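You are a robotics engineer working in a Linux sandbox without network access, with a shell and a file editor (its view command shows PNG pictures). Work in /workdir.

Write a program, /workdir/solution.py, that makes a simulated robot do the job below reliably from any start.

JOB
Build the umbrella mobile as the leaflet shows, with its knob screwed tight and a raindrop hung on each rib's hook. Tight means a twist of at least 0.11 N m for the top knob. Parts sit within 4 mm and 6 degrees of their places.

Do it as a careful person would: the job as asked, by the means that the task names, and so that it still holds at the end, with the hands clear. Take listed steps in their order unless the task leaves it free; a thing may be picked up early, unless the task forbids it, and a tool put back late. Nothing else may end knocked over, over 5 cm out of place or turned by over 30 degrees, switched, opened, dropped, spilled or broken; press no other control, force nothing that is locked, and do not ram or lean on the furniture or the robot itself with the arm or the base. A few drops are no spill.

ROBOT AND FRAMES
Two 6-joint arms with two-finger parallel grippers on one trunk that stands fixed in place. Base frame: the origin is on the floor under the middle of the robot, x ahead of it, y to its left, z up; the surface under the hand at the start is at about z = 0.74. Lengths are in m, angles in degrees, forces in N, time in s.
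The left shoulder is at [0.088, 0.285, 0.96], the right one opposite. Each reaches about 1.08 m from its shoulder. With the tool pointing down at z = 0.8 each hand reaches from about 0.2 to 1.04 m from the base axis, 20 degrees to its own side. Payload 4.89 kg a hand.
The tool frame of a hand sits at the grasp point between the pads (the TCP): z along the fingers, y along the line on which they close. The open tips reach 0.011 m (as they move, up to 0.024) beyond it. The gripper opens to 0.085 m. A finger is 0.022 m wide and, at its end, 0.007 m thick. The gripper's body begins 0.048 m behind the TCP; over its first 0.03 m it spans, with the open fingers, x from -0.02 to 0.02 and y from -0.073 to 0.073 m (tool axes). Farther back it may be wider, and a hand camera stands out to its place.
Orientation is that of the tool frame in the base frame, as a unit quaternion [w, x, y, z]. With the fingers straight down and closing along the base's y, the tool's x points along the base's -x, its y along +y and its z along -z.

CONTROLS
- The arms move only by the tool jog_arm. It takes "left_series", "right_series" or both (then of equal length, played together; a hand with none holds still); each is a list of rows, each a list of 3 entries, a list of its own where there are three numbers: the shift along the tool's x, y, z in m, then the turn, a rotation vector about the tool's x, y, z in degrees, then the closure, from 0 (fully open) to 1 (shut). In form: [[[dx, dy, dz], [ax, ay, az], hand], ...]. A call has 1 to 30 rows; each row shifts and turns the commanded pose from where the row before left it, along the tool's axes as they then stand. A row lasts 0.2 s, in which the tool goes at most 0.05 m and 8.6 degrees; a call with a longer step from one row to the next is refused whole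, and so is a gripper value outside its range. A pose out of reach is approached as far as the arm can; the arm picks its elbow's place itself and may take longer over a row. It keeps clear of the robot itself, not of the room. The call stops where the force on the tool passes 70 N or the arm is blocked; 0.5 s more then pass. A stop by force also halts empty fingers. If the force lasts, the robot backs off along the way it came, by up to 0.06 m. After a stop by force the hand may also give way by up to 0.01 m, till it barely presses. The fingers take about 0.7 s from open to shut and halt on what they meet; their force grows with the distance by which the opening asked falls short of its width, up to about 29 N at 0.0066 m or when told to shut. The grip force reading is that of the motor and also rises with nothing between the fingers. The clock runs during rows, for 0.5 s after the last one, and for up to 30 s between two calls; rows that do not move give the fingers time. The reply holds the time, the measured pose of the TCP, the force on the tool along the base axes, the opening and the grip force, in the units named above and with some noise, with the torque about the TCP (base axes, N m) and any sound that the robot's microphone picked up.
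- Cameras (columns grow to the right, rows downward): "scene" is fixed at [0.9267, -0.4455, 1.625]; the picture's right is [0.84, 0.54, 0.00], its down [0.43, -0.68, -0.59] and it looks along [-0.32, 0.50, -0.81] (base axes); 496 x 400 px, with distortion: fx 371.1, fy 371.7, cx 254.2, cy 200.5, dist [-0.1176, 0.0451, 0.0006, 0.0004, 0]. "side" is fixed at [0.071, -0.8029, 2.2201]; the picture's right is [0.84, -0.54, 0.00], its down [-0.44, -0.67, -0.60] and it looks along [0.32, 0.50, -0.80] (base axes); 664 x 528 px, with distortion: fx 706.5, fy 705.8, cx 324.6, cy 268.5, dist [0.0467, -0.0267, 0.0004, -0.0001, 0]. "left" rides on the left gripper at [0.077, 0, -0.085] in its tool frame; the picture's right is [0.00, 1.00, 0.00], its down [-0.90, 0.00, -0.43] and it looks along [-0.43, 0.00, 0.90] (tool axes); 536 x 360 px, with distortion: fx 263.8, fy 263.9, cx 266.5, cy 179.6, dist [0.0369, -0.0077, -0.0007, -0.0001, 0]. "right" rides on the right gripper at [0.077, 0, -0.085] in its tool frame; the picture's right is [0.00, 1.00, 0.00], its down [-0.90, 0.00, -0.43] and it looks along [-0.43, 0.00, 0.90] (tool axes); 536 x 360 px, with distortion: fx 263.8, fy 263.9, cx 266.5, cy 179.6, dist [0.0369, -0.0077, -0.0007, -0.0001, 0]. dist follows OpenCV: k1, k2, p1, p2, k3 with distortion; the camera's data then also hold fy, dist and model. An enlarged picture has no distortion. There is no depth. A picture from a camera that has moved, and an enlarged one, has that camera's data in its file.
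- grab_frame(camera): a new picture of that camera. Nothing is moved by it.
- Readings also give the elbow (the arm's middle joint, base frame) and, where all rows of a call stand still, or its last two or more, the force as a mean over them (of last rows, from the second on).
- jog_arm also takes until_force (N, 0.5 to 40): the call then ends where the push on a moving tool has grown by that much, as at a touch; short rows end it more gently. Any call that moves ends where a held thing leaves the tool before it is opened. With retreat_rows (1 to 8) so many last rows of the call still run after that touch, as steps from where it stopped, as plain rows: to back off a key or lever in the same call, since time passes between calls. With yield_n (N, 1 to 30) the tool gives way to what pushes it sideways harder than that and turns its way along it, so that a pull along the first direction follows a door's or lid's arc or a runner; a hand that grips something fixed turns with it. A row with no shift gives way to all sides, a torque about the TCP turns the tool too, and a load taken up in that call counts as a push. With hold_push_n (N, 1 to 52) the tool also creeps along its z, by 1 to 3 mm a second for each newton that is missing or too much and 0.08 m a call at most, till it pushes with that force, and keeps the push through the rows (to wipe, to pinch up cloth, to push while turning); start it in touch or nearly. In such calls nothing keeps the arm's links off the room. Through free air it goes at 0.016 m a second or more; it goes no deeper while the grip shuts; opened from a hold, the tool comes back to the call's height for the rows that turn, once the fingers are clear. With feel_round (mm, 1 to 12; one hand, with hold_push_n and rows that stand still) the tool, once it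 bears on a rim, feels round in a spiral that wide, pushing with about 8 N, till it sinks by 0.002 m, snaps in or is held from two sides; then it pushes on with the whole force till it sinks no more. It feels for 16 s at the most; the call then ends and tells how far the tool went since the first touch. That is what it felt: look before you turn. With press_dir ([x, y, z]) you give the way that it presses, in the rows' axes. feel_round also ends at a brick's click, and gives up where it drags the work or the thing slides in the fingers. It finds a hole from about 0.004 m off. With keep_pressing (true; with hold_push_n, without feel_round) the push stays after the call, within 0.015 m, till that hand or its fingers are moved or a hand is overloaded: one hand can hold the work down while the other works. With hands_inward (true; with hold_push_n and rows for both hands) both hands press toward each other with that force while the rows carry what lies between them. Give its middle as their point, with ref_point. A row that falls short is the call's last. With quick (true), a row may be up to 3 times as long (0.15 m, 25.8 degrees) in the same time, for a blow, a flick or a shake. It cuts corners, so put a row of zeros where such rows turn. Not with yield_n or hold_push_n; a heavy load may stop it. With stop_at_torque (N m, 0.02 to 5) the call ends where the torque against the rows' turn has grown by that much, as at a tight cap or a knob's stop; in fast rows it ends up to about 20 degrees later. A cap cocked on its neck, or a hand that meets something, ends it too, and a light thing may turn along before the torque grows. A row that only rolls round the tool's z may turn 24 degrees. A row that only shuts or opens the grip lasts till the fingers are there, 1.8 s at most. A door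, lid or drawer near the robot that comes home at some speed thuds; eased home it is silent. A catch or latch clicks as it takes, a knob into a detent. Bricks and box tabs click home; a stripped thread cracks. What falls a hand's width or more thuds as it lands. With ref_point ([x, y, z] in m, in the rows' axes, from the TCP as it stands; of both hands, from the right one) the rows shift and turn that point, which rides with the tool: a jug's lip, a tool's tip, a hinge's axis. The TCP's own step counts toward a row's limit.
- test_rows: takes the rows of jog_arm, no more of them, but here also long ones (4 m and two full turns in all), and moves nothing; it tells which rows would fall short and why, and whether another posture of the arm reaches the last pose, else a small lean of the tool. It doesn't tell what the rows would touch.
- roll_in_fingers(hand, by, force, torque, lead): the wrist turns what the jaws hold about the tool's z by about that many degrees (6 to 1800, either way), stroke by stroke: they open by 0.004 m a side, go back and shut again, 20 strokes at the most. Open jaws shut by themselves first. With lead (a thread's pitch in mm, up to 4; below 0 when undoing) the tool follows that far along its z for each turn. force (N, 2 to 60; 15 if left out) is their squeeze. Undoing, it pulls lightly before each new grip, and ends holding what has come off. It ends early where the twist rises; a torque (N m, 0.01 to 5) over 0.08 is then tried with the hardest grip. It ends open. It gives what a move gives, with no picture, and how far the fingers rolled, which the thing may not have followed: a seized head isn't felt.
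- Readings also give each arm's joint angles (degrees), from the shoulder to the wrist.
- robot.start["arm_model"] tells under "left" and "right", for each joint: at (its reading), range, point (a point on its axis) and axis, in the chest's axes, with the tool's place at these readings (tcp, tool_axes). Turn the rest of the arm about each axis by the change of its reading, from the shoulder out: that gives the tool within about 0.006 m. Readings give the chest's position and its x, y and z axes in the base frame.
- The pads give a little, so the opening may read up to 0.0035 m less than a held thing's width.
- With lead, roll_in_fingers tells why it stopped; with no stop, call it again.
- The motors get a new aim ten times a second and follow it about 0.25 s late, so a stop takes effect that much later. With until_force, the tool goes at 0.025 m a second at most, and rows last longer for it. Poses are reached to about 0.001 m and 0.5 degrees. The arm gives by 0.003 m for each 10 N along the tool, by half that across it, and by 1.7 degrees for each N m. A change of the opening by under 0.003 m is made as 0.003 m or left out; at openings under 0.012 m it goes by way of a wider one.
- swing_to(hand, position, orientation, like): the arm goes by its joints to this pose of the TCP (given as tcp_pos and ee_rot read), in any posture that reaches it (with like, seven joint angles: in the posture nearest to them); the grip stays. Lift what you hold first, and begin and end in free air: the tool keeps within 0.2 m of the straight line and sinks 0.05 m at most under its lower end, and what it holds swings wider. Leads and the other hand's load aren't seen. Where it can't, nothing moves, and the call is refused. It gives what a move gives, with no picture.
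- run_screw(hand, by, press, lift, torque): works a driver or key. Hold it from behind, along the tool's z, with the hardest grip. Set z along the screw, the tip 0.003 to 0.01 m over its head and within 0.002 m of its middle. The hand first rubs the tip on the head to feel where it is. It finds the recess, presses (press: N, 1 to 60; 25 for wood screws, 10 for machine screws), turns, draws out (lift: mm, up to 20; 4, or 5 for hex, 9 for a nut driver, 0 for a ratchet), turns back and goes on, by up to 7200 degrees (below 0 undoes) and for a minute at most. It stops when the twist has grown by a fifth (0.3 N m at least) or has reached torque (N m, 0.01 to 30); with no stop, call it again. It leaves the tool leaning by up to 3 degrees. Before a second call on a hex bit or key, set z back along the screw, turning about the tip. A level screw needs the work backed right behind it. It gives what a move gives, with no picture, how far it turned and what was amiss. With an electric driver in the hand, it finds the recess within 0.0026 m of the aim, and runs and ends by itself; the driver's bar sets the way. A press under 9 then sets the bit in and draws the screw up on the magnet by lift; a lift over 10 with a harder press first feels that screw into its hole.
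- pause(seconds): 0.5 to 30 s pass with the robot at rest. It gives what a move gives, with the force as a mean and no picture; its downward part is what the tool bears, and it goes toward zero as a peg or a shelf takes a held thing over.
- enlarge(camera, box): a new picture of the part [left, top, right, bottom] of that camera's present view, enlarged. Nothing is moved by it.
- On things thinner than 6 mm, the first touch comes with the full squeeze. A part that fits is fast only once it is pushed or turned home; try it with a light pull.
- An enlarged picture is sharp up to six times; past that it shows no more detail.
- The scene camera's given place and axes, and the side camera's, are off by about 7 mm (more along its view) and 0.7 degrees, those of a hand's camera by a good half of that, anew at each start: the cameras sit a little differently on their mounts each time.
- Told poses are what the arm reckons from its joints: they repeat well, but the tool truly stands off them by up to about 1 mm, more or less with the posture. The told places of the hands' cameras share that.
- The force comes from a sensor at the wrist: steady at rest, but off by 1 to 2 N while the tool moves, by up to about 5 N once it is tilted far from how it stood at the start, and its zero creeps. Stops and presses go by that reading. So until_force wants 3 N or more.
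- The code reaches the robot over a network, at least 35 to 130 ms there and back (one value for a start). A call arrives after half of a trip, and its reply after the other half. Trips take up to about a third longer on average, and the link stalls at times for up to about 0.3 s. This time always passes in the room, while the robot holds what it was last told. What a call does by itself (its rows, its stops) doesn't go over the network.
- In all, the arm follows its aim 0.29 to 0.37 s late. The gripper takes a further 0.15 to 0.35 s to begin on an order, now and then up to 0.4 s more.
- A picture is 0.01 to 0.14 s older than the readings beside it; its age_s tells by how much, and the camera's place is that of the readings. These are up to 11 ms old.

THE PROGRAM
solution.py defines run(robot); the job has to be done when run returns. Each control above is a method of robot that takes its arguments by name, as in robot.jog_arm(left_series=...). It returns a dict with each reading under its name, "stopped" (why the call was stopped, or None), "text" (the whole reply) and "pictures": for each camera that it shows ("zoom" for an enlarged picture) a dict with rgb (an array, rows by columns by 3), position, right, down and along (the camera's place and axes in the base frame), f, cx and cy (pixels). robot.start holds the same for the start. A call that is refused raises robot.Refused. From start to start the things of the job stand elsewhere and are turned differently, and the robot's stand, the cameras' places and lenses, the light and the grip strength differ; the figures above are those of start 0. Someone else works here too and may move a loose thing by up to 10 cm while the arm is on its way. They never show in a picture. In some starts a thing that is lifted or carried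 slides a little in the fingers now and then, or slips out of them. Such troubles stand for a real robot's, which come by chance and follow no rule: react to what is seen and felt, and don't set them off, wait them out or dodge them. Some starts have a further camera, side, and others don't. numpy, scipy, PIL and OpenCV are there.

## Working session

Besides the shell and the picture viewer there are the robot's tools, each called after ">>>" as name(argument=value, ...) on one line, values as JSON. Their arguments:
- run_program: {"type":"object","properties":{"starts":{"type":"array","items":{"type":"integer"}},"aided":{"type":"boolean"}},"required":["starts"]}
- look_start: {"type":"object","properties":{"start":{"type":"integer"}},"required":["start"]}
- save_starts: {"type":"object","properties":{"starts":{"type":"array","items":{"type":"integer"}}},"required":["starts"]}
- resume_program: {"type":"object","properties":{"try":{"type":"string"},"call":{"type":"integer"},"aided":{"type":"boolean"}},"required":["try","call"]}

Start 0 reads:
time: 0.0
left_tcp_pos: [0.5651, 0.3861, 1.0526]
left_ee_rot: [0.0, 0.0, 1.0, 0.0]
left_force: [0.0, 0.0, 0.0]
left_wrist_torque: [0.0, 0.0, 0.0]
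left_grip_width: 0.0851
left_finger_force: 0.2
left_joint angles: [-11.5, 0.9, 0.0, 102.5, 103.4, 90.0, -11.5]
left_elbow: [0.0681, 0.414, 1.3849]
right_tcp_pos: [0.526, -0.1914, 1.0472]
right_ee_rot: [0.0, -0.002, 1.0, 0.0]
right_force: [0.0, 0.0, 0.0]
right_wrist_torque: [0.0, 0.0, 0.0]
right_grip_width: 0.0851
right_finger_force: 0.0
right_joint angles: [11.1, 2.9, 0.0, 101.2, 104.0, 89.9, 10.9]
right_elbow: [0.0788, -0.409, 1.3839]
chest position: [0.0001, -0.0, 0.96]
chest axes: [[1.0, -0.0002, 0.0], [0.0002, 1.0, 0.0], [0.0, 0.0, 1.0]]
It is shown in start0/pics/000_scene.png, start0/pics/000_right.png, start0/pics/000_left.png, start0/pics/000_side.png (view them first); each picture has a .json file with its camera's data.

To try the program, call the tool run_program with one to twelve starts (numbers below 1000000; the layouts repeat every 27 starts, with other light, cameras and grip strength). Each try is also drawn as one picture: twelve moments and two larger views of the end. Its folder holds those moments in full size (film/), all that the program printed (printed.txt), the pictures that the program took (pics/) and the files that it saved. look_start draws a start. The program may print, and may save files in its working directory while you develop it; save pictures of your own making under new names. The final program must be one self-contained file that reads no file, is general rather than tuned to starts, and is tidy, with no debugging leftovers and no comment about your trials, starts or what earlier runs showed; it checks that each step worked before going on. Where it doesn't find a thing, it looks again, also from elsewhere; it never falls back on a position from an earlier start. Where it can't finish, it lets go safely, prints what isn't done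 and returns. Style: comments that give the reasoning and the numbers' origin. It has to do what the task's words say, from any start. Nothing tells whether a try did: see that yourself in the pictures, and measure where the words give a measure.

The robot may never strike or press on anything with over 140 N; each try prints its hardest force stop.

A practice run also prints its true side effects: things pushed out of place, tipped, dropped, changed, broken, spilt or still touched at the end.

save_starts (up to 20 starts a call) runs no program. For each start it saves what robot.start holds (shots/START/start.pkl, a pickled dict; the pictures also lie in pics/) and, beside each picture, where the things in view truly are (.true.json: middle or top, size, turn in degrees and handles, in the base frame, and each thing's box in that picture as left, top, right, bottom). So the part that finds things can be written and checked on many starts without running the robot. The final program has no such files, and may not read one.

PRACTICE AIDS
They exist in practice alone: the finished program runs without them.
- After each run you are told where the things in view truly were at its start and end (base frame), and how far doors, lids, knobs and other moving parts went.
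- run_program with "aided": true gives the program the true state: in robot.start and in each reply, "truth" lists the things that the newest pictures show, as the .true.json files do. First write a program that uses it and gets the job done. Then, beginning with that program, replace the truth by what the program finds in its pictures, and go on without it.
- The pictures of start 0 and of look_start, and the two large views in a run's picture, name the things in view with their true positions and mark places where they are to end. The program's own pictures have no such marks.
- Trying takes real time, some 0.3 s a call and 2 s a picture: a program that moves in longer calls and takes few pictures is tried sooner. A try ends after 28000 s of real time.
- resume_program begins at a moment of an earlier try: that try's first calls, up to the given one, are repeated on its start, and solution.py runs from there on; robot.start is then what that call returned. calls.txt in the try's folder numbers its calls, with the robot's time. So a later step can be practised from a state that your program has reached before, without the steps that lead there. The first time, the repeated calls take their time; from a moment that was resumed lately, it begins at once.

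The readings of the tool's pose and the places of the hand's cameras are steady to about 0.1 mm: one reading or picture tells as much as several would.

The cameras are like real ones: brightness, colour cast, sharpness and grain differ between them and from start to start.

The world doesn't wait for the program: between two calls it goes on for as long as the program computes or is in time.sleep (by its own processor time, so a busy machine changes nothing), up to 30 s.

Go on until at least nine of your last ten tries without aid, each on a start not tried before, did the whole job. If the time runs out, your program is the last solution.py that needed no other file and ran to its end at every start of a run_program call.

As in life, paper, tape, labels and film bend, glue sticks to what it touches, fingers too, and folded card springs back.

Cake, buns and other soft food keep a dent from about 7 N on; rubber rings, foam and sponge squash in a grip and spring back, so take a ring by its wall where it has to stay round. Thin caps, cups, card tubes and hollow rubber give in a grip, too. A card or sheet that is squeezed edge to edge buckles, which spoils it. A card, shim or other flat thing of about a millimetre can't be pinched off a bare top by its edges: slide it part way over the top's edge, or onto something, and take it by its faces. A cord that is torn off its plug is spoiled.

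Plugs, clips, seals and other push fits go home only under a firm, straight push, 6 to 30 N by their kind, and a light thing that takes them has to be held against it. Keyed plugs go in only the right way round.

```bash
cd /workdir; ls -laR . | head -50; cat start0/pics/*.json; nproc; free -g
```

```text
.:
total 16
drwxr-xr-x  4 agent agent 4096 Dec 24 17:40 .
drwxr-xr-x 22 root  root  4096 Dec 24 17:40 ..
drwxr-xr-x  2 agent agent 4096 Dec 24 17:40 pics
drwxr-xr-x  3 agent agent 4096 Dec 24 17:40 start0

./pics:
total 8
drwxr-xr-x 2 agent agent 4096 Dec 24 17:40 .
drwxr-xr-x 4 agent agent 4096 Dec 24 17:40 ..

./start0:
total 12
drwxr-xr-x 3 agent agent 4096 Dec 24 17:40 .
drwxr-xr-x 4 agent agent 4096 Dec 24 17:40 ..
drwxr-xr-x 2 agent agent 4096 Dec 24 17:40 pics

./start0/pics:
total 1224
drwxr-xr-x 2 agent agent   4096 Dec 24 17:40 .
drwxr-xr-x 3 agent agent   4096 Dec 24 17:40 ..
-rw-r--r-- 1 agent agent    274 Jan  1  1970 000_left.json
-rw-r--r-- 1 agent agent 228850 Jan  1  1970 000_left.png
-rw-r--r-- 1 agent agent    274 Jan  1  1970 000_right.json
-rw-r--r-- 1 agent agent 237170 Jan  1  1970 000_right.png
-rw-r--r-- 1 agent agent    274 Jan  1  1970 000_scene.json
-rw-r--r-- 1 agent agent 281465 Jan  1  1970 000_scene.png
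-rw-r--r-- 1 agent agent    276 Jan  1  1970 000_side.json
-rw-r--r-- 1 agent agent 475731 Jan  1  1970 000_side.png
{"position": [0.4885, 0.3858, 1.1371], "right": [-0.0013, 1.0, 0.0006], "down": [0.9028, 0.0009, 0.4301], "along": [0.4301, 0.001, -0.9028], "f": 263.8, "cx": 266.5, "cy": 179.6, "fy": 263.9, "dist": [0.0369, -0.0077, -0.0007, -0.0001, 0], "model": "radial", "age_s": 0.015}{"position": [0.4502, -0.1917, 1.1324], "right": [-0.0048, 1.0, 0.0013], "down": [0.9033, 0.0037, 0.429], "along": [0.429, 0.0032, -0.9033], "f": 263.8, "cx": 266.5, "cy": 179.6, "fy": 263.9, "dist": [0.0369, -0.0077, -0.0007, -0.0001, 0], "model": "radial", "age_s": 0.036}{"position": [0.9267, -0.4455, 1.625], "right": [0.8429, 0.5381, 0.0], "down": [0.4335, -0.679, -0.5925], "along": [-0.3188, 0.4994, -0.8056], "f": 371.1, "cx": 254.2, "cy": 200.5, "fy": 371.7, "dist": [-0.1176, 0.0451, 0.0006, 0.0004, 0], "model": "radial", "age_s": 0.024}{"position": [0.071, -0.8029, 2.2201], "right": [0.8395, -0.5434, 0.0], "down": [-0.4356, -0.673, -0.5978], "along": [0.3248, 0.5018, -0.8017], "f": 706.5, "cx": 324.6, "cy": 268.5, "fy": 705.8, "dist": [0.0467, -0.0267, 0.0004, -0.0001, 0], "model": "radial", "age_s": 0.026}2
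               total        used        free      shared  buff/cache   available
Mem:               3           0           3           0           0           3
Swap:              0           0           0
```

View /workdir/start0/pics/000_scene.png

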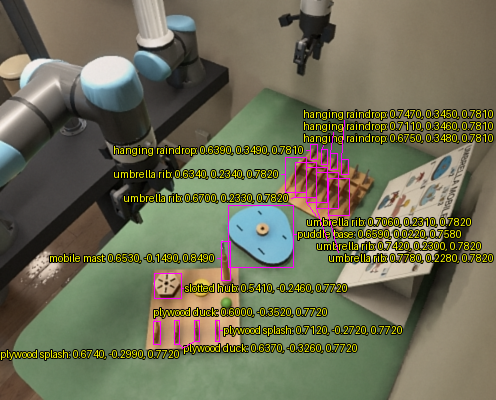

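View /workdir/start0/pics/000_right.png

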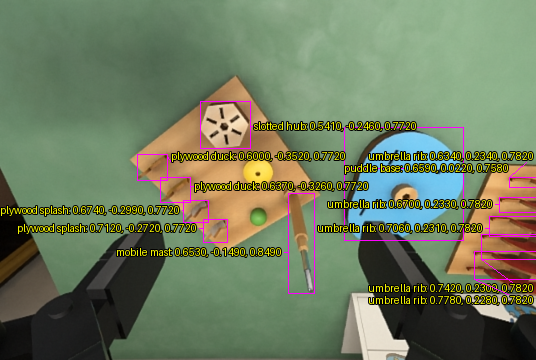

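View /workdir/start0/pics/000_left.png

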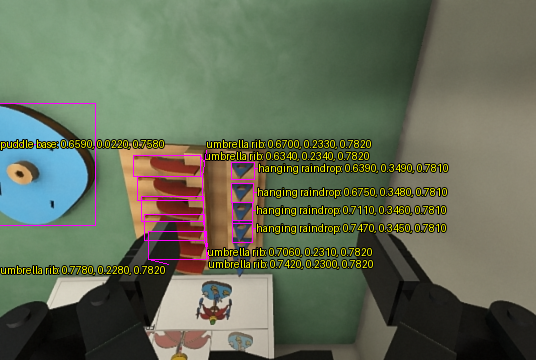

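View /workdir/start0/pics/000_side.png

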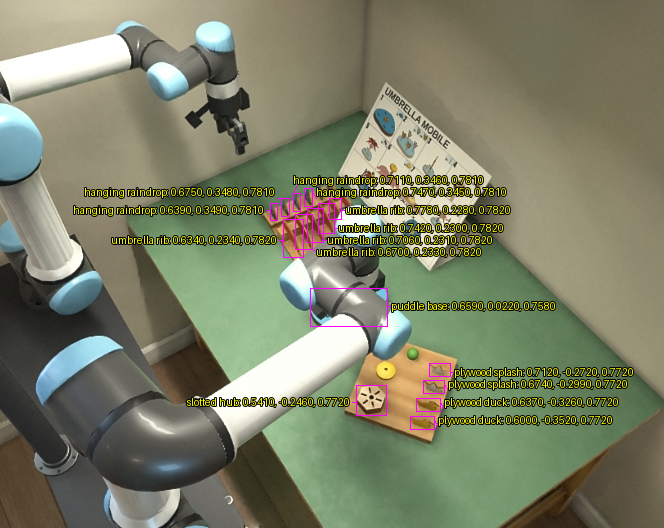

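>>> save_starts(starts=[0,1,2,3,4,5,6,7,8,9,10,11,12,13])

```text
shots/0: start.pkl, pics/000_scene.true.json, pics/000_right.true.json, pics/000_left.true.json, pics/000_side.true.json
shots/1: start.pkl, pics/000_scene.true.json, pics/000_right.true.json, pics/000_left.true.json, pics/000_side.true.json
shots/2: start.pkl, pics/000_scene.true.json, pics/000_right.true.json, pics/000_left.true.json, pics/000_side.true.json
shots/3: start.pkl, pics/000_scene.true.json, pics/000_right.true.json, pics/000_left.true.json, pics/000_side.true.json
shots/4: start.pkl, pics/000_scene.true.json, pics/000_right.true.json, pics/000_left.true.json, pics/000_side.true.json
shots/5: start.pkl, pics/000_scene.true.json, pics/000_right.true.json, pics/000_left.true.json, pics/000_side.true.json
shots/6: start.pkl, pics/000_scene.true.json, pics/000_right.true.json, pics/000_left.true.json, pics/000_side.true.json
shots/7: start.pkl, pics/000_scene.true.json, pics/000_right.true.json, pics/000_left.true.json, pics/000_side.true.json
shots/8: start.pkl, pics/000_scene.true.json, pics/000_right.true.json, pics/000_left.true.json, pics/000_side.true.json
shots/9: start.pkl, pics/000_scene.true.json, pics/000_right.true.json, pics/000_left.true.json, pics/000_side.true.json
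shots/10: start.pkl, pics/000_scene.true.json, pics/000_right.true.json, pics/000_left.true.json, pics/000_side.true.json
shots/11: start.pkl, pics/000_scene.true.json, pics/000_right.true.json, pics/000_left.true.json, pics/000_side.true.json
shots/12: start.pkl, pics/000_scene.true.json, pics/000_right.true.json, pics/000_left.true.json, pics/000_side.true.json
shots/13: start.pkl, pics/000_scene.true.json, pics/000_right.true.json, pics/000_left.true.json, pics/000_side.true.json
```

```bash
cd /workdir; ls -R shots | head -40; cat shots/0/pics/*scene*.true.json
```

```text
shots:
0
1
10
11
12
13
2
3
4
5
6
7
8
9

shots/0:
pics
start.pkl

shots/0/pics:
000_left.json
000_left.png
000_left.true.json
000_right.json
000_right.png
000_right.true.json
000_scene.json
000_scene.png
000_scene.true.json
000_side.json
000_side.png
000_side.true.json

shots/1:
pics
start.pkl

shots/1/pics:
000_left.json
{"time_s": 0.0, "things": [{"name": "puddle base", "centre": [0.659, 0.022, 0.758], "size": [0.194, 0.163, 0.036], "yaw": -18.0, "tilt": 0, "foot_top_z": [0.74, 0.776], "box": [228, 205, 293, 267]}, {"name": "plywood duck", "centre": [0.6, -0.352, 0.772], "size": [0.053, 0.004, 0.047], "yaw": -54.0, "tilt": 0, "foot_top_z": [0.748, 0.795], "box": [153, 321, 160, 344]}, {"name": "plywood duck", "centre": [0.637, -0.326, 0.772], "size": [0.053, 0.004, 0.047], "yaw": -54.0, "tilt": 0, "foot_top_z": [0.748, 0.795], "box": [174, 320, 179, 344]}, {"name": "plywood splash", "centre": [0.674, -0.299, 0.772], "size": [0.047, 0.004, 0.048], "yaw": -54.0, "tilt": 0, "foot_top_z": [0.748, 0.796], "box": [194, 320, 199, 341]}, {"name": "plywood splash", "centre": [0.712, -0.272, 0.772], "size": [0.047, 0.004, 0.048], "yaw": -54.0, "tilt": 0, "foot_top_z": [0.748, 0.796], "box": [215, 320, 219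, 341]}, {"name": "mobile mast", "centre": [0.653, -0.149, 0.849], "size": [0.016, 0.016, 0.203], "yaw": -54.0, "tilt": 0, "foot_top_z": [0.748, 0.951], "box": [221, 241, 230, 280]}, {"name": "slotted hub", "centre": [0.541, -0.246, 0.772], "size": [0.056, 0.065, 0.024], "yaw": -54.0, "tilt": 0, "foot_top_z": [0.76, 0.784], "box": [154, 273, 181, 298]}, {"name": "umbrella rib", "centre": [0.634, 0.234, 0.782], "size": [0.108, 0.004, 0.055], "yaw": -92.0, "tilt": 3, "foot_top_z": [0.751, 0.812], "box": [285, 157, 306, 192]}, {"name": "hanging raindrop", "centre": [0.639, 0.349, 0.781], "size": [0.034, 0.004, 0.066], "yaw": -92.0, "tilt": 0, "foot_top_z": [0.748, 0.814], "box": [310, 144, 317, 159]}, {"name": "umbrella rib", "centre": [0.67, 0.233, 0.782], "size": [0.108, 0.004, 0.055], "yaw": -92.0, "tilt": 3, "foot_top_z": [0.751, 0.812], "box": [295, 162, 316, 197]}, {"name": "hanging raindrop", "centre": [0.675, 0.348, 0.781], "size": [0.034, 0.004, 0.066], "yaw": -92.0, "tilt": 0, "foot_top_z": [0.748, 0.814], "box": [321, 149, 327, 164]}, {"name": "umbrella rib", "centre": [0.706, 0.231, 0.782], "size": [0.108, 0.004, 0.055], "yaw": -92.0, "tilt": 3, "foot_top_z": [0.751, 0.812], "box": [306, 167, 327, 202]}, {"name": "hanging raindrop", "centre": [0.711, 0.346, 0.781], "size": [0.034, 0.004, 0.066], "yaw": -92.0, "tilt": 0, "foot_top_z": [0.748, 0.814], "box": [330, 153, 337, 169]}, {"name": "umbrella rib", "centre": [0.742, 0.23, 0.782], "size": [0.108, 0.004, 0.055], "yaw": -92.0, "tilt": 3, "foot_top_z": [0.751, 0.812], "box": [316, 172, 338, 208]}, {"name": "hanging raindrop", "centre": [0.747, 0.345, 0.781], "size": [0.034, 0.004, 0.066], "yaw": -92.0, "tilt": 0, "foot_top_z": [0.748, 0.814], "box": [341, 159, 348, 174]}, {"name": "umbrella rib", "centre": [0.778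, 0.228, 0.782], "size": [0.108, 0.004, 0.055], "yaw": -92.0, "tilt": 3, "foot_top_z": [0.751, 0.812], "box": [328, 178, 349, 215]}]}
```

```bash
cd /workdir; python3 -c "
import pickle,json,glob
d=pickle.load(open('shots/0/start.pkl','rb'))
for k,v in d.items():
    if k!='pictures': print(k,':',v)
print({k:list(v.keys()) for k,v in d['pictures'].items()})
for s in range(14):
    print('---',s)
    seen={}
    for f in glob.glob(f'shots/{s}/pics/*.true.json'):
        for t in json.load(open(f))['things']:
            seen[(t['name'],tuple(t['centre']))]=t
    for k in sorted(seen):
        t=seen[k]
        if t['name'] in('umbrella rib','hanging raindrop'): continue
        print(t['name'],t['centre'],t['size'],t['yaw'],t['foot_top_z'])
    print('ribs',[ (k[1],seen[k]['yaw']) for k in sorted(seen) if k[0]=='umbrella rib'],seen[[k for k in seen if k[0]=='umbrella rib'][0]]['size'])
    print('drops',[ k[1] for k in sorted(seen) if k[0]=='hanging raindrop'])
"; python3 -c "import sys;print(sys.version)"; pip list 2>/dev/null
```

```text
stopped : None
text : time: 0.0
left_tcp_pos: [0.5651, 0.3861, 1.0526]
left_ee_rot: [0.0, 0.0, 1.0, 0.0]
left_force: [0.0, 0.0, 0.0]
left_wrist_torque: [0.0, 0.0, 0.0]
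left_grip_width: 0.0851
left_finger_force: 0.2
left_joint angles: [-11.5, 0.9, 0.0, 102.5, 103.4, 90.0, -11.5]
left_elbow: [0.0681, 0.414, 1.3849]
right_tcp_pos: [0.526, -0.1914, 1.0472]
right_ee_rot: [0.0, -0.002, 1.0, 0.0]
right_force: [0.0, 0.0, 0.0]
right_wrist_torque: [0.0, 0.0, 0.0]
right_grip_width: 0.0851
right_finger_force: 0.0
right_joint angles: [11.1, 2.9, 0.0, 101.2, 104.0, 89.9, 10.9]
right_elbow: [0.0788, -0.409, 1.3839]
chest position: [0.0001, -0.0, 0.96]
chest axes: [[1.0, -0.0002, 0.0], [0.0002, 1.0, 0.0], [0.0, 0.0, 1.0]]
time : 0.0
left_tcp_pos : [0.5651, 0.3861, 1.0526]
left_ee_rot : [0.0, 0.0, 1.0, 0.0]
left_force : [0.0, 0.0, 0.0]
left_wrist_torque : [0.0, 0.0, 0.0]
left_grip_width : 0.0851
left_finger_force : 0.2
left_joint angles : [-11.5, 0.9, 0.0, 102.5, 103.4, 90.0, -11.5]
left_elbow : [0.0681, 0.414, 1.3849]
right_tcp_pos : [0.526, -0.1914, 1.0472]
right_ee_rot : [0.0, -0.002, 1.0, 0.0]
right_force : [0.0, 0.0, 0.0]
right_wrist_torque : [0.0, 0.0, 0.0]
right_grip_width : 0.0851
right_finger_force : 0.0
right_joint angles : [11.1, 2.9, 0.0, 101.2, 104.0, 89.9, 10.9]
right_elbow : [0.0788, -0.409, 1.3839]
chest position : [0.0001, -0.0, 0.96]
chest axes : [[1.0, -0.0002, 0.0], [0.0002, 1.0, 0.0], [0.0, 0.0, 1.0]]
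arm_model : {'left': {'at': [-11.52, 0.87, 0.0, 102.47, 103.35, 89.98, -11.52], 'range': [[-170.0, 170.0], [-95.0, 112.0], [0.0, 0.0], [2.0, 164.0], [-66.0, 273.0], [-170.0, 170.0], [-175.0, 175.0]], 'point': [[0.06, 0.42, 0.0], [0.0876, 0.2848, 0.0], [0.0876, 0.2848, 0.0], [0.0677, 0.4144, 0.425], [0.4415, 0.4906, 0.3345], [0.4668, 0.3662, 0.3345], [0.5648, 0.3861, 0.2345]], 'axis': [[0.0, 0.0, -1.0], [-0.1998, 0.9798, 0.0], [0.0, 0.0, 0.0], [-0.1998, 0.9798, 0.0], [0.1998, -0.9798, 0.0], [0.9798, 0.1998, 0.0002], [-0.0003, 0.0002, 1.0]], 'slides': [False, False, False, False, False, False, False], 'tcp': [0.5649, 0.3861, 0.0925], 'tool_axes': [[-1.0, -0.0001, -0.0003], [-0.0001, 1.0, -0.0002], [0.0003, -0.0002, -1.0]]}, 'right': {'at': [11.15, 2.86, 0.0, 101.2, 104.03, 89.95, 10.94], 'range': [[-170.0, 170.0], [-95.0, 112.0], [0.0, 0.0], [2.0, 164.0], [-66.0, 273.0], [-170.0, 170.0], [-175.0, 175.0]], 'point': [[0.06, -0.42, 0.0], [0.0333, -0.2846, 0.0], [0.0333, -0.2846, 0.0], [0.0795, -0.409, 0.4245], [0.4525, -0.3355, 0.3292], [0.428, -0.2109, 0.3292], [0.526, -0.1915, 0.2292]], 'axis': [[0.0, 0.0, 1.0], [-0.1933, 0.9811, 0.0], [0.0, 0.0, 0.0], [-0.1933, 0.9811, 0.0], [0.1933, -0.9811, 0.0], [-0.9811, -0.1933, 0.0006], [-0.0007, 0.0008, -1.0]], 'slides': [False, False, False, False, False, False, False], 'tcp': [0.5259, -0.1914, 0.0871], 'tool_axes': [[-1.0, -0.0037, 0.0007], [-0.0037, 1.0, 0.0008], [-0.0007, 0.0008, -1.0]]}}
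{'scene': ['position', 'right', 'down', 'along', 'f', 'cx', 'cy', 'fy', 'dist', 'model', 'age_s', 'rgb'], 'right': ['position', 'right', 'down', 'along', 'f', 'cx', 'cy', 'fy', 'dist', 'model', 'age_s', 'rgb'], 'left': ['position', 'right', 'down', 'along', 'f', 'cx', 'cy', 'fy', 'dist', 'model', 'age_s', 'rgb'], 'side': ['position', 'right', 'down', 'along', 'f', 'cx', 'cy', 'fy', 'dist', 'model', 'age_s', 'rgb']}
--- 0
mobile mast [0.653, -0.149, 0.849] [0.016, 0.016, 0.203] -54.0 [0.748, 0.951]
plywood duck [0.6, -0.352, 0.772] [0.053, 0.004, 0.047] -54.0 [0.748, 0.795]
plywood duck [0.637, -0.326, 0.772] [0.053, 0.004, 0.047] -54.0 [0.748, 0.795]
plywood splash [0.674, -0.299, 0.772] [0.047, 0.004, 0.048] -54.0 [0.748, 0.796]
plywood splash [0.712, -0.272, 0.772] [0.047, 0.004, 0.048] -54.0 [0.748, 0.796]
puddle base [0.659, 0.022, 0.758] [0.194, 0.163, 0.036] -18.0 [0.74, 0.776]
slotted hub [0.541, -0.246, 0.772] [0.056, 0.065, 0.024] -54.0 [0.76, 0.784]
ribs [((0.634, 0.234, 0.782), -92.0), ((0.67, 0.233, 0.782), -92.0), ((0.706, 0.231, 0.782), -92.0), ((0.742, 0.23, 0.782), -92.0), ((0.778, 0.228, 0.782), -92.0)] [0.108, 0.004, 0.055]
drops [(0.639, 0.349, 0.781), (0.675, 0.348, 0.781), (0.711, 0.346, 0.781), (0.747, 0.345, 0.781)]
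--- 1
mobile mast [0.828, -0.204, 0.849] [0.016, 0.016, 0.203] -87.0 [0.748, 0.951]
plywood duck [0.673, -0.347, 0.772] [0.053, 0.004, 0.047] -87.0 [0.748, 0.795]
plywood duck [0.719, -0.345, 0.772] [0.053, 0.004, 0.047] -87.0 [0.748, 0.795]
plywood splash [0.765, -0.342, 0.772] [0.047, 0.004, 0.048] -87.0 [0.748, 0.796]
plywood splash [0.811, -0.339, 0.772] [0.047, 0.004, 0.048] -87.0 [0.748, 0.796]
puddle base [0.747, -0.039, 0.758] [0.194, 0.163, 0.036] 6.0 [0.74, 0.776]
slotted hub [0.681, -0.226, 0.772] [0.056, 0.065, 0.024] -87.0 [0.76, 0.784]
ribs [((0.541, 0.255, 0.782), -118.0), ((0.573, 0.238, 0.782), -118.0), ((0.604, 0.221, 0.782), -118.0), ((0.636, 0.204, 0.782), -118.0), ((0.668, 0.186, 0.782), -118.0)] [0.108, 0.004, 0.055]
drops [(0.596, 0.356, 0.781), (0.627, 0.339, 0.781), (0.659, 0.322, 0.781), (0.691, 0.305, 0.781)]
--- 2
mobile mast [0.825, -0.221, 0.849] [0.016, 0.016, 0.203] -94.0 [0.748, 0.951]
plywood duck [0.654, -0.343, 0.772] [0.053, 0.004, 0.047] -94.0 [0.748, 0.795]
plywood duck [0.699, -0.346, 0.772] [0.053, 0.004, 0.047] -94.0 [0.748, 0.795]
plywood splash [0.745, -0.349, 0.772] [0.047, 0.004, 0.048] -94.0 [0.748, 0.796]
plywood splash [0.791, -0.352, 0.772] [0.047, 0.004, 0.048] -94.0 [0.748, 0.796]
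puddle base [0.715, -0.019, 0.758] [0.194, 0.163, 0.036] -10.0 [0.74, 0.776]
slotted hub [0.677, -0.224, 0.772] [0.056, 0.065, 0.024] -94.0 [0.76, 0.784]
ribs [((0.573, 0.19, 0.782), -63.0), ((0.605, 0.206, 0.782), -63.0), ((0.637, 0.223, 0.782), -63.0), ((0.669, 0.239, 0.782), -63.0), ((0.701, 0.255, 0.782), -63.0)] [0.108, 0.004, 0.055]
drops [(0.521, 0.293, 0.781), (0.553, 0.309, 0.781), (0.585, 0.325, 0.781), (0.617, 0.341, 0.781)]
--- 3
mobile mast [0.667, -0.223, 0.849] [0.016, 0.016, 0.203] -100.0 [0.748, 0.951]
plywood duck [0.485, -0.328, 0.772] [0.053, 0.004, 0.047] -100.0 [0.748, 0.795]
plywood duck [0.53, -0.336, 0.772] [0.053, 0.004, 0.047] -100.0 [0.748, 0.795]
plywood splash [0.575, -0.343, 0.772] [0.047, 0.004, 0.048] -100.0 [0.748, 0.796]
plywood splash [0.621, -0.351, 0.772] [0.047, 0.004, 0.048] -100.0 [0.748, 0.796]
puddle base [0.454, 0.01, 0.758] [0.194, 0.163, 0.036] -28.0 [0.74, 0.776]
slotted hub [0.519, -0.212, 0.772] [0.056, 0.065, 0.024] -100.0 [0.76, 0.784]
ribs [((0.521, 0.233, 0.782), -92.0), ((0.557, 0.232, 0.782), -92.0), ((0.592, 0.231, 0.782), -92.0), ((0.628, 0.23, 0.782), -92.0), ((0.664, 0.228, 0.782), -92.0)] [0.108, 0.004, 0.055]
drops [(0.524, 0.348, 0.781), (0.56, 0.347, 0.781), (0.596, 0.346, 0.781), (0.632, 0.345, 0.781)]
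--- 4
mobile mast [0.647, -0.195, 0.849] [0.016, 0.016, 0.203] -56.0 [0.748, 0.951]
plywood duck [0.586, -0.397, 0.772] [0.053, 0.004, 0.047] -56.0 [0.748, 0.795]
plywood duck [0.624, -0.371, 0.772] [0.053, 0.004, 0.047] -56.0 [0.748, 0.795]
plywood splash [0.662, -0.346, 0.772] [0.047, 0.004, 0.048] -56.0 [0.748, 0.796]
plywood splash [0.701, -0.32, 0.772] [0.047, 0.004, 0.048] -56.0 [0.748, 0.796]
puddle base [0.597, -0.006, 0.758] [0.194, 0.163, 0.036] 111.0 [0.74, 0.776]
slotted hub [0.531, -0.289, 0.772] [0.056, 0.065, 0.024] -56.0 [0.76, 0.784]
ribs [((0.566, 0.257, 0.782), -92.0), ((0.602, 0.256, 0.782), -92.0), ((0.638, 0.254, 0.782), -92.0), ((0.674, 0.253, 0.782), -92.0), ((0.71, 0.252, 0.782), -92.0)] [0.108, 0.004, 0.055]
drops [(0.57, 0.372, 0.781), (0.606, 0.371, 0.781), (0.642, 0.369, 0.781), (0.678, 0.368, 0.781)]
--- 5
mobile mast [0.871, -0.241, 0.849] [0.016, 0.016, 0.203] -108.0 [0.748, 0.951]
plywood duck [0.676, -0.32, 0.772] [0.053, 0.004, 0.047] -108.0 [0.748, 0.795]
plywood duck [0.72, -0.334, 0.772] [0.053, 0.004, 0.047] -108.0 [0.748, 0.795]
plywood splash [0.764, -0.348, 0.772] [0.047, 0.004, 0.048] -108.0 [0.748, 0.796]
plywood splash [0.808, -0.362, 0.772] [0.047, 0.004, 0.048] -108.0 [0.748, 0.796]
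puddle base [0.566, -0.037, 0.758] [0.194, 0.163, 0.036] 10.0 [0.74, 0.776]
slotted hub [0.726, -0.21, 0.772] [0.056, 0.065, 0.024] -108.0 [0.76, 0.784]
ribs [((0.553, 0.224, 0.782), -85.0), ((0.589, 0.227, 0.782), -85.0), ((0.625, 0.231, 0.782), -85.0), ((0.661, 0.234, 0.782), -85.0), ((0.697, 0.237, 0.782), -85.0)] [0.108, 0.004, 0.055]
drops [(0.543, 0.339, 0.781), (0.579, 0.342, 0.781), (0.615, 0.345, 0.781), (0.651, 0.348, 0.781)]
--- 6
mobile mast [0.808, -0.136, 0.849] [0.016, 0.016, 0.203] -77.0 [0.748, 0.951]
plywood duck [0.682, -0.305, 0.772] [0.053, 0.004, 0.047] -77.0 [0.748, 0.795]
plywood duck [0.727, -0.294, 0.772] [0.053, 0.004, 0.047] -77.0 [0.748, 0.795]
plywood splash [0.772, -0.283, 0.772] [0.047, 0.004, 0.048] -77.0 [0.748, 0.796]
plywood splash [0.816, -0.272, 0.772] [0.047, 0.004, 0.048] -77.0 [0.748, 0.796]
puddle base [0.811, 0.045, 0.758] [0.194, 0.163, 0.036] -141.0 [0.74, 0.776]
slotted hub [0.668, -0.185, 0.772] [0.056, 0.065, 0.024] -77.0 [0.76, 0.784]
ribs [((0.757, 0.285, 0.782), -80.0), ((0.793, 0.291, 0.782), -80.0), ((0.828, 0.297, 0.782), -80.0), ((0.864, 0.303, 0.782), -80.0), ((0.899, 0.309, 0.782), -80.0)] [0.108, 0.004, 0.055]
drops [(0.738, 0.398, 0.781), (0.773, 0.404, 0.781), (0.809, 0.41, 0.781), (0.844, 0.416, 0.781)]
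--- 7
mobile mast [0.759, -0.166, 0.849] [0.016, 0.016, 0.203] -76.0 [0.748, 0.951]
plywood duck [0.634, -0.336, 0.772] [0.053, 0.004, 0.047] -76.0 [0.748, 0.795]
plywood duck [0.678, -0.325, 0.772] [0.053, 0.004, 0.047] -76.0 [0.748, 0.795]
plywood splash [0.723, -0.313, 0.772] [0.047, 0.004, 0.048] -76.0 [0.748, 0.796]
plywood splash [0.768, -0.302, 0.772] [0.047, 0.004, 0.048] -76.0 [0.748, 0.796]
puddle base [0.735, -0.023, 0.758] [0.194, 0.163, 0.036] 178.0 [0.74, 0.776]
slotted hub [0.618, -0.215, 0.772] [0.056, 0.065, 0.024] -76.0 [0.76, 0.784]
ribs [((0.569, 0.276, 0.782), -117.0), ((0.601, 0.259, 0.782), -117.0), ((0.633, 0.243, 0.782), -117.0), ((0.666, 0.227, 0.782), -117.0), ((0.698, 0.211, 0.782), -117.0)] [0.108, 0.004, 0.055]
drops [(0.621, 0.378, 0.781), (0.653, 0.362, 0.781), (0.685, 0.346, 0.781), (0.717, 0.33, 0.781)]
--- 8
mobile mast [0.957, -0.149, 0.849] [0.016, 0.016, 0.203] -112.0 [0.748, 0.951]
plywood duck [0.756, -0.214, 0.772] [0.053, 0.004, 0.047] -112.0 [0.748, 0.795]
plywood duck [0.799, -0.231, 0.772] [0.053, 0.004, 0.047] -112.0 [0.748, 0.795]
plywood splash [0.842, -0.248, 0.772] [0.047, 0.004, 0.048] -112.0 [0.748, 0.796]
plywood splash [0.885, -0.264, 0.772] [0.047, 0.004, 0.048] -112.0 [0.748, 0.796]
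puddle base [0.764, 0.067, 0.758] [0.194, 0.163, 0.036] 177.0 [0.74, 0.776]
slotted hub [0.814, -0.107, 0.772] [0.056, 0.065, 0.024] -112.0 [0.76, 0.784]
ribs [((0.674, 0.267, 0.782), -60.0), ((0.705, 0.285, 0.782), -60.0), ((0.736, 0.303, 0.782), -60.0), ((0.767, 0.321, 0.782), -60.0), ((0.798, 0.339, 0.782), -60.0)] [0.108, 0.004, 0.055]
drops [(0.616, 0.366, 0.781), (0.647, 0.385, 0.781), (0.678, 0.403, 0.781), (0.709, 0.421, 0.781)]
--- 9
mobile mast [0.8, -0.17, 0.849] [0.016, 0.016, 0.203] -85.0 [0.748, 0.951]
plywood duck [0.651, -0.32, 0.772] [0.053, 0.004, 0.047] -85.0 [0.748, 0.795]
plywood duck [0.697, -0.315, 0.772] [0.053, 0.004, 0.047] -85.0 [0.748, 0.795]
plywood splash [0.743, -0.311, 0.772] [0.047, 0.004, 0.048] -85.0 [0.748, 0.796]
plywood splash [0.789, -0.306, 0.772] [0.047, 0.004, 0.048] -85.0 [0.748, 0.796]
puddle base [0.668, 0.008, 0.758] [0.194, 0.163, 0.036] 168.0 [0.74, 0.776]
slotted hub [0.654, -0.198, 0.772] [0.056, 0.065, 0.024] -85.0 [0.76, 0.784]
ribs [((0.528, 0.214, 0.782), -71.0), ((0.562, 0.226, 0.782), -71.0), ((0.596, 0.238, 0.782), -71.0), ((0.63, 0.25, 0.782), -71.0), ((0.664, 0.261, 0.782), -71.0)] [0.108, 0.004, 0.055]
drops [(0.491, 0.323, 0.781), (0.525, 0.335, 0.781), (0.559, 0.347, 0.781), (0.593, 0.358, 0.781)]
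--- 10
mobile mast [0.782, -0.141, 0.849] [0.016, 0.016, 0.203] -92.0 [0.748, 0.951]
plywood duck [0.615, -0.269, 0.772] [0.053, 0.004, 0.047] -92.0 [0.748, 0.795]
plywood duck [0.661, -0.271, 0.772] [0.053, 0.004, 0.047] -92.0 [0.748, 0.795]
plywood splash [0.707, -0.272, 0.772] [0.047, 0.004, 0.048] -92.0 [0.748, 0.796]
plywood splash [0.753, -0.274, 0.772] [0.047, 0.004, 0.048] -92.0 [0.748, 0.796]
puddle base [0.64, 0.046, 0.758] [0.194, 0.163, 0.036] -45.0 [0.74, 0.776]
slotted hub [0.634, -0.149, 0.772] [0.056, 0.065, 0.024] -92.0 [0.76, 0.784]
ribs [((0.747, 0.299, 0.782), -93.0), ((0.783, 0.297, 0.782), -93.0), ((0.819, 0.294, 0.782), -93.0), ((0.855, 0.292, 0.782), -93.0), ((0.891, 0.29, 0.782), -93.0)] [0.108, 0.004, 0.055]
drops [(0.754, 0.413, 0.781), (0.79, 0.411, 0.781), (0.825, 0.409, 0.781), (0.861, 0.407, 0.781)]
--- 11
mobile mast [0.798, -0.201, 0.849] [0.016, 0.016, 0.203] -76.0 [0.748, 0.951]
plywood duck [0.672, -0.37, 0.772] [0.053, 0.004, 0.047] -76.0 [0.748, 0.795]
plywood duck [0.717, -0.359, 0.772] [0.053, 0.004, 0.047] -76.0 [0.748, 0.795]
plywood splash [0.761, -0.348, 0.772] [0.047, 0.004, 0.048] -76.0 [0.748, 0.796]
plywood splash [0.806, -0.337, 0.772] [0.047, 0.004, 0.048] -76.0 [0.748, 0.796]
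puddle base [0.617, -0.001, 0.758] [0.194, 0.163, 0.036] 115.0 [0.74, 0.776]
slotted hub [0.657, -0.25, 0.772] [0.056, 0.065, 0.024] -76.0 [0.76, 0.784]
ribs [((0.574, 0.228, 0.782), -91.0), ((0.61, 0.227, 0.782), -91.0), ((0.646, 0.227, 0.782), -91.0), ((0.682, 0.226, 0.782), -91.0), ((0.718, 0.225, 0.782), -91.0)] [0.108, 0.004, 0.055]
drops [(0.576, 0.343, 0.781), (0.612, 0.342, 0.781), (0.648, 0.342, 0.781), (0.684, 0.341, 0.781)]
--- 12
mobile mast [0.798, -0.173, 0.849] [0.016, 0.016, 0.203] -102.0 [0.748, 0.951]
plywood duck [0.61, -0.269, 0.772] [0.053, 0.004, 0.047] -102.0 [0.748, 0.795]
plywood duck [0.655, -0.279, 0.772] [0.053, 0.004, 0.047] -102.0 [0.748, 0.795]
plywood splash [0.7, -0.289, 0.772] [0.047, 0.004, 0.048] -102.0 [0.748, 0.796]
plywood splash [0.745, -0.299, 0.772] [0.047, 0.004, 0.048] -102.0 [0.748, 0.796]
puddle base [0.782, 0.027, 0.758] [0.194, 0.163, 0.036] -165.0 [0.74, 0.776]
slotted hub [0.65, -0.155, 0.772] [0.056, 0.065, 0.024] -102.0 [0.76, 0.784]
ribs [((0.734, 0.287, 0.782), -102.0), ((0.769, 0.28, 0.782), -102.0), ((0.804, 0.272, 0.782), -102.0), ((0.84, 0.265, 0.782), -102.0), ((0.875, 0.257, 0.782), -102.0)] [0.108, 0.004, 0.055]
drops [(0.758, 0.4, 0.781), (0.793, 0.392, 0.781), (0.828, 0.385, 0.781), (0.864, 0.377, 0.781)]
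--- 13
mobile mast [0.893, -0.191, 0.849] [0.016, 0.016, 0.203] -75.0 [0.748, 0.951]
plywood duck [0.771, -0.363, 0.772] [0.053, 0.004, 0.047] -75.0 [0.748, 0.795]
plywood duck [0.816, -0.351, 0.772] [0.053, 0.004, 0.047] -75.0 [0.748, 0.795]
plywood splash [0.86, -0.339, 0.772] [0.047, 0.004, 0.048] -75.0 [0.748, 0.796]
plywood splash [0.904, -0.327, 0.772] [0.047, 0.004, 0.048] -75.0 [0.748, 0.796]
puddle base [0.699, -0.019, 0.758] [0.194, 0.163, 0.036] -87.0 [0.74, 0.776]
slotted hub [0.754, -0.243, 0.772] [0.056, 0.065, 0.024] -75.0 [0.76, 0.784]
ribs [((0.794, 0.218, 0.782), -73.0), ((0.828, 0.228, 0.782), -73.0), ((0.862, 0.239, 0.782), -73.0), ((0.897, 0.25, 0.782), -73.0), ((0.931, 0.26, 0.782), -73.0)] [0.108, 0.004, 0.055]
drops [(0.759, 0.327, 0.781), (0.794, 0.338, 0.781), (0.828, 0.349, 0.781), (0.862, 0.359, 0.781)]
3.13.15 (main, Aug  5 2026, 12:25:43) [GCC 15.3.0]
```

```bash
cd /workdir; mkdir -p v; python3 -c "
from PIL import Image
W=Image.new('RGB',(496*4,400*3))
for s in range(12):
    W.paste(Image.open(f'shots/{s}/pics/000_scene.png'),((s%4)*496,(s//4)*400))
W.save('v/scenes.png')
"
```

```text
(no output)
```

View /workdir/v/scenes.png

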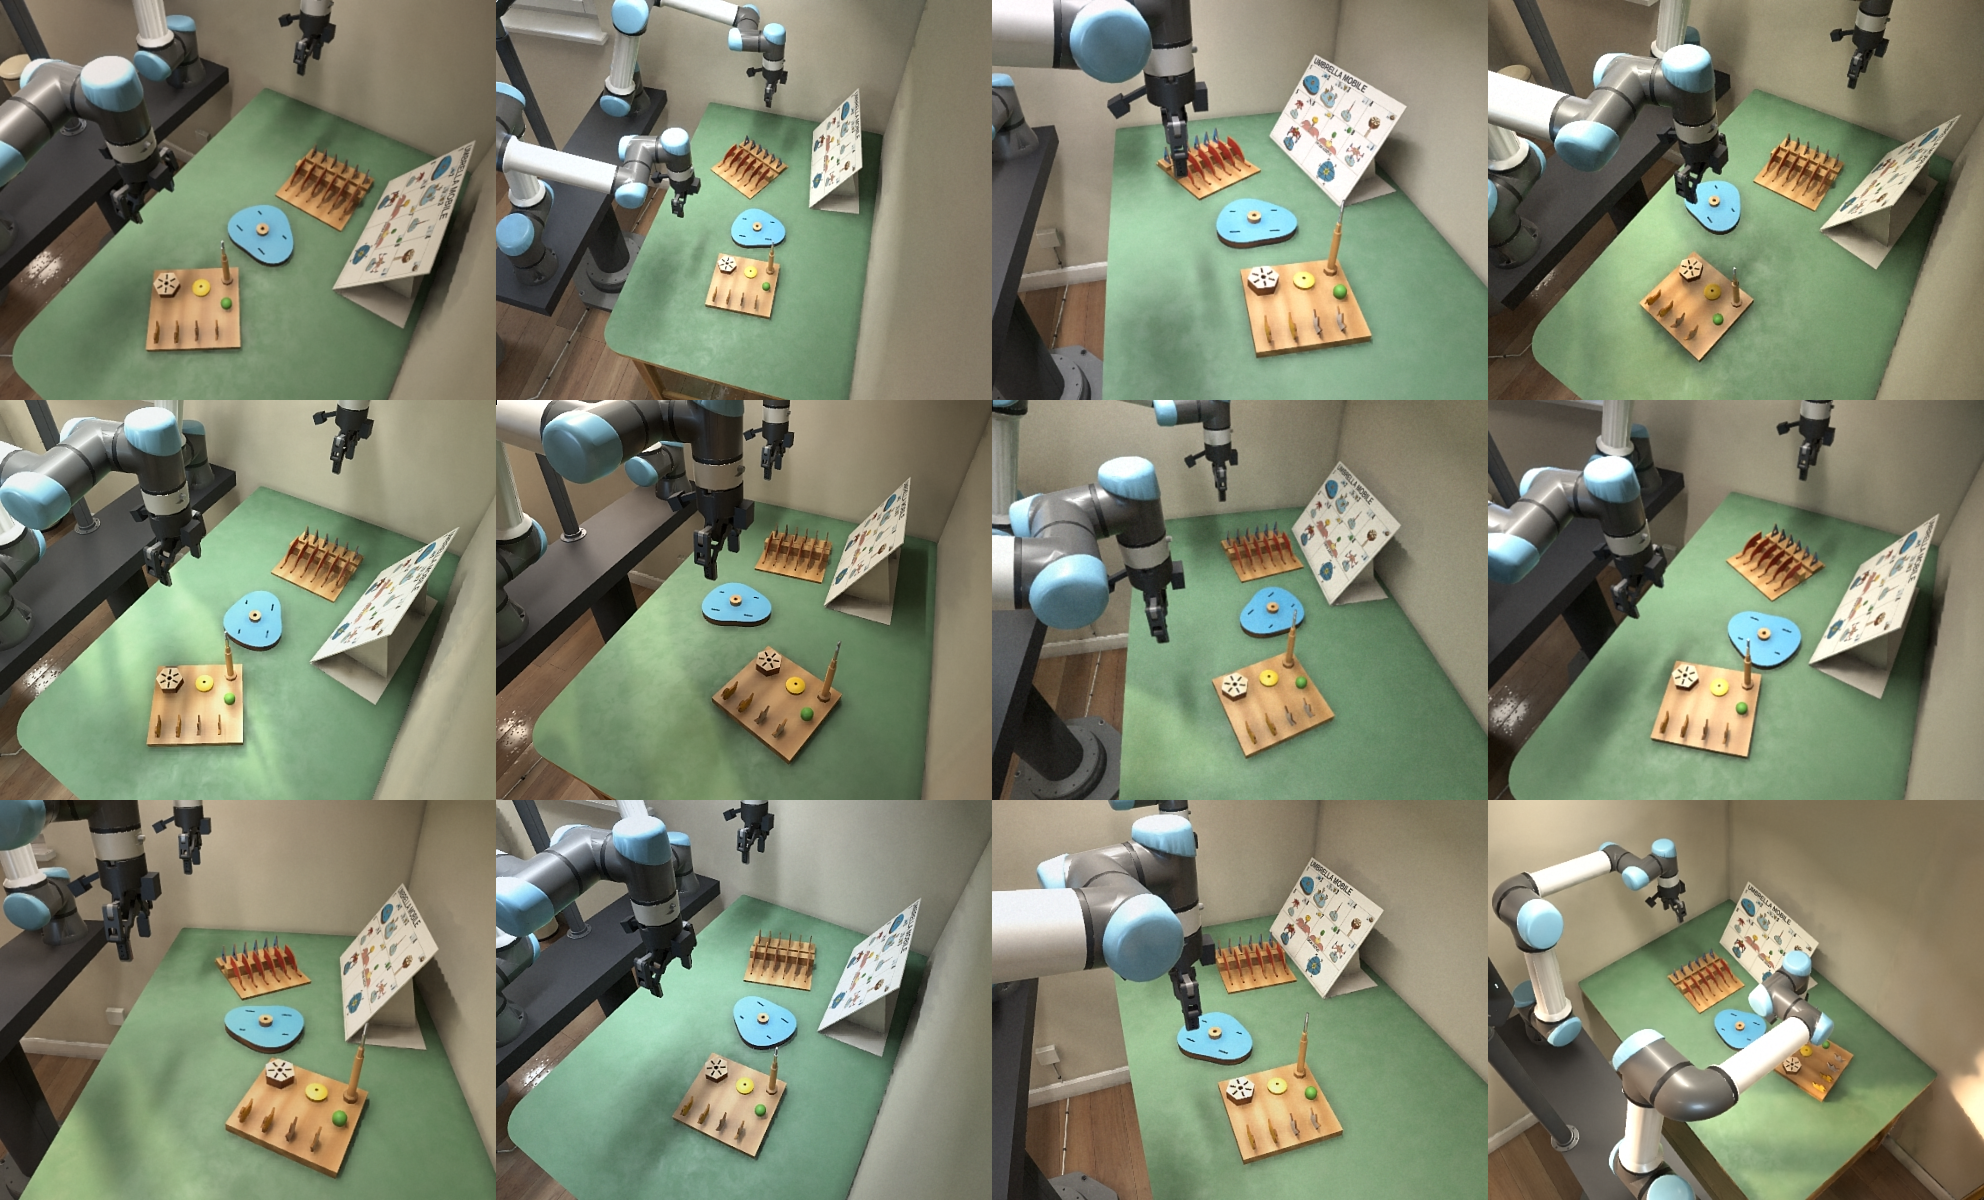

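```bash
cd /workdir; mkdir -p dev; cat > dev/ex_lib.py <<'EOF'
import numpy as np, cv2, json, pickle, time
from scipy.spatial.transform import Rotation as Rot
from PIL import Image
def q2R(q): return Rot.from_quat([q[1],q[2],q[3],q[0]]).as_matrix()
def R2q(R):
    q=Rot.from_matrix(R).as_quat(); return [float(q[3]),float(q[0]),float(q[1]),float(q[2])]
def Rz(a): return Rot.from_euler('z',a,degrees=True).as_matrix()
def Ry(a): return Rot.from_euler('y',a,degrees=True).as_matrix()
def Rx(a): return Rot.from_euler('x',a,degrees=True).as_matrix()
DOWN=np.diag([-1.,1,-1])
class Arm:
    def __init__(s,robot,name):
        s.r=robot; s.n=name; s.upd(robot.start); s.g=0.0
    def upd(s,r):
        s.last=r; s.p=np.array(r[s.n+'_tcp_pos']); s.R=q2R(r[s.n+'_ee_rot'])
    def jog(s,rows,**k):
        r=s.r.jog_arm(**{s.n+'_series':rows},**k); s.upd(r)
        if r['stopped']: print('STOP',r['stopped'])
        return r
    def go(s,p,R=None,g=None,step=0.045,astep=8.0,**k):
        if R is None: R=s.R
        if g is not None: s.g=g
        p=np.array(p,float); p0=s.p.copy(); R0=s.R.copy()
        rv=Rot.from_matrix(R0.T@R).as_rotvec()
        n=max(1,int(np.ceil(np.linalg.norm(p-p0)/step)),int(np.ceil(np.degrees(np.linalg.norm(rv))/astep)))
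        rows=[]
        for i in range(n):
            Ri=R0@Rot.from_rotvec(rv*i/n).as_matrix()
            rows.append([(Ri.T@(p-p0)/n).tolist(),np.degrees(rv/n).tolist(),s.g])
        for i in range(0,n,30): r=s.jog(rows[i:i+30],**k)
        return r
CAMP=np.array([0.077,0,-0.085]); CAMA=np.array([-0.43,0,0.903])
def look(arm,target,dist,yaw=0,elev=90):
    # camera axis pitched elev below the horizon
    R=Rz(yaw)@Ry(-(64.5-elev))@DOWN
    a=R@CAMA
    c=np.array(target)-a*dist
    return arm.go(c-R@CAMP,R)
def save(pic,name):
    Image.fromarray(np.asarray(pic['rgb']).astype(np.uint8)).save(name+'.png')
    json.dump({k:(np.asarray(v).tolist()) for k,v in pic.items() if k!='rgb'},open(name+'.json','w'))
EOF
cat > dev/ex1.py <<'EOF'
def run(robot):
    L=Arm(robot,'left'); Rr=Arm(robot,'right')
    print(json.dumps(robot.start.get('truth'),indent=0)[:3000])
    r=Rr.go([0.45,-0.4,1.1])
    print(r['text']); print(r.keys(), r['pictures'].keys())
    r=look(L,[0.93,0.12,0.87],0.36,0,35)
    print(r['text'])
    r=robot.grab_frame(camera='left'); print(r['text']); print(r.keys())
    for b in ([120,20,270,180],[266,20,416,180],[120,150,270,310],[266,150,416,310]):
        r=robot.enlarge(camera='left',box=b)
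        print(r['text']); print({k:(v if k!='rgb' else v.shape) for k,v in r['pictures']['zoom'].items()})
EOF
cat dev/ex_lib.py dev/ex1.py > solution.py
```

```text
(no output)
```

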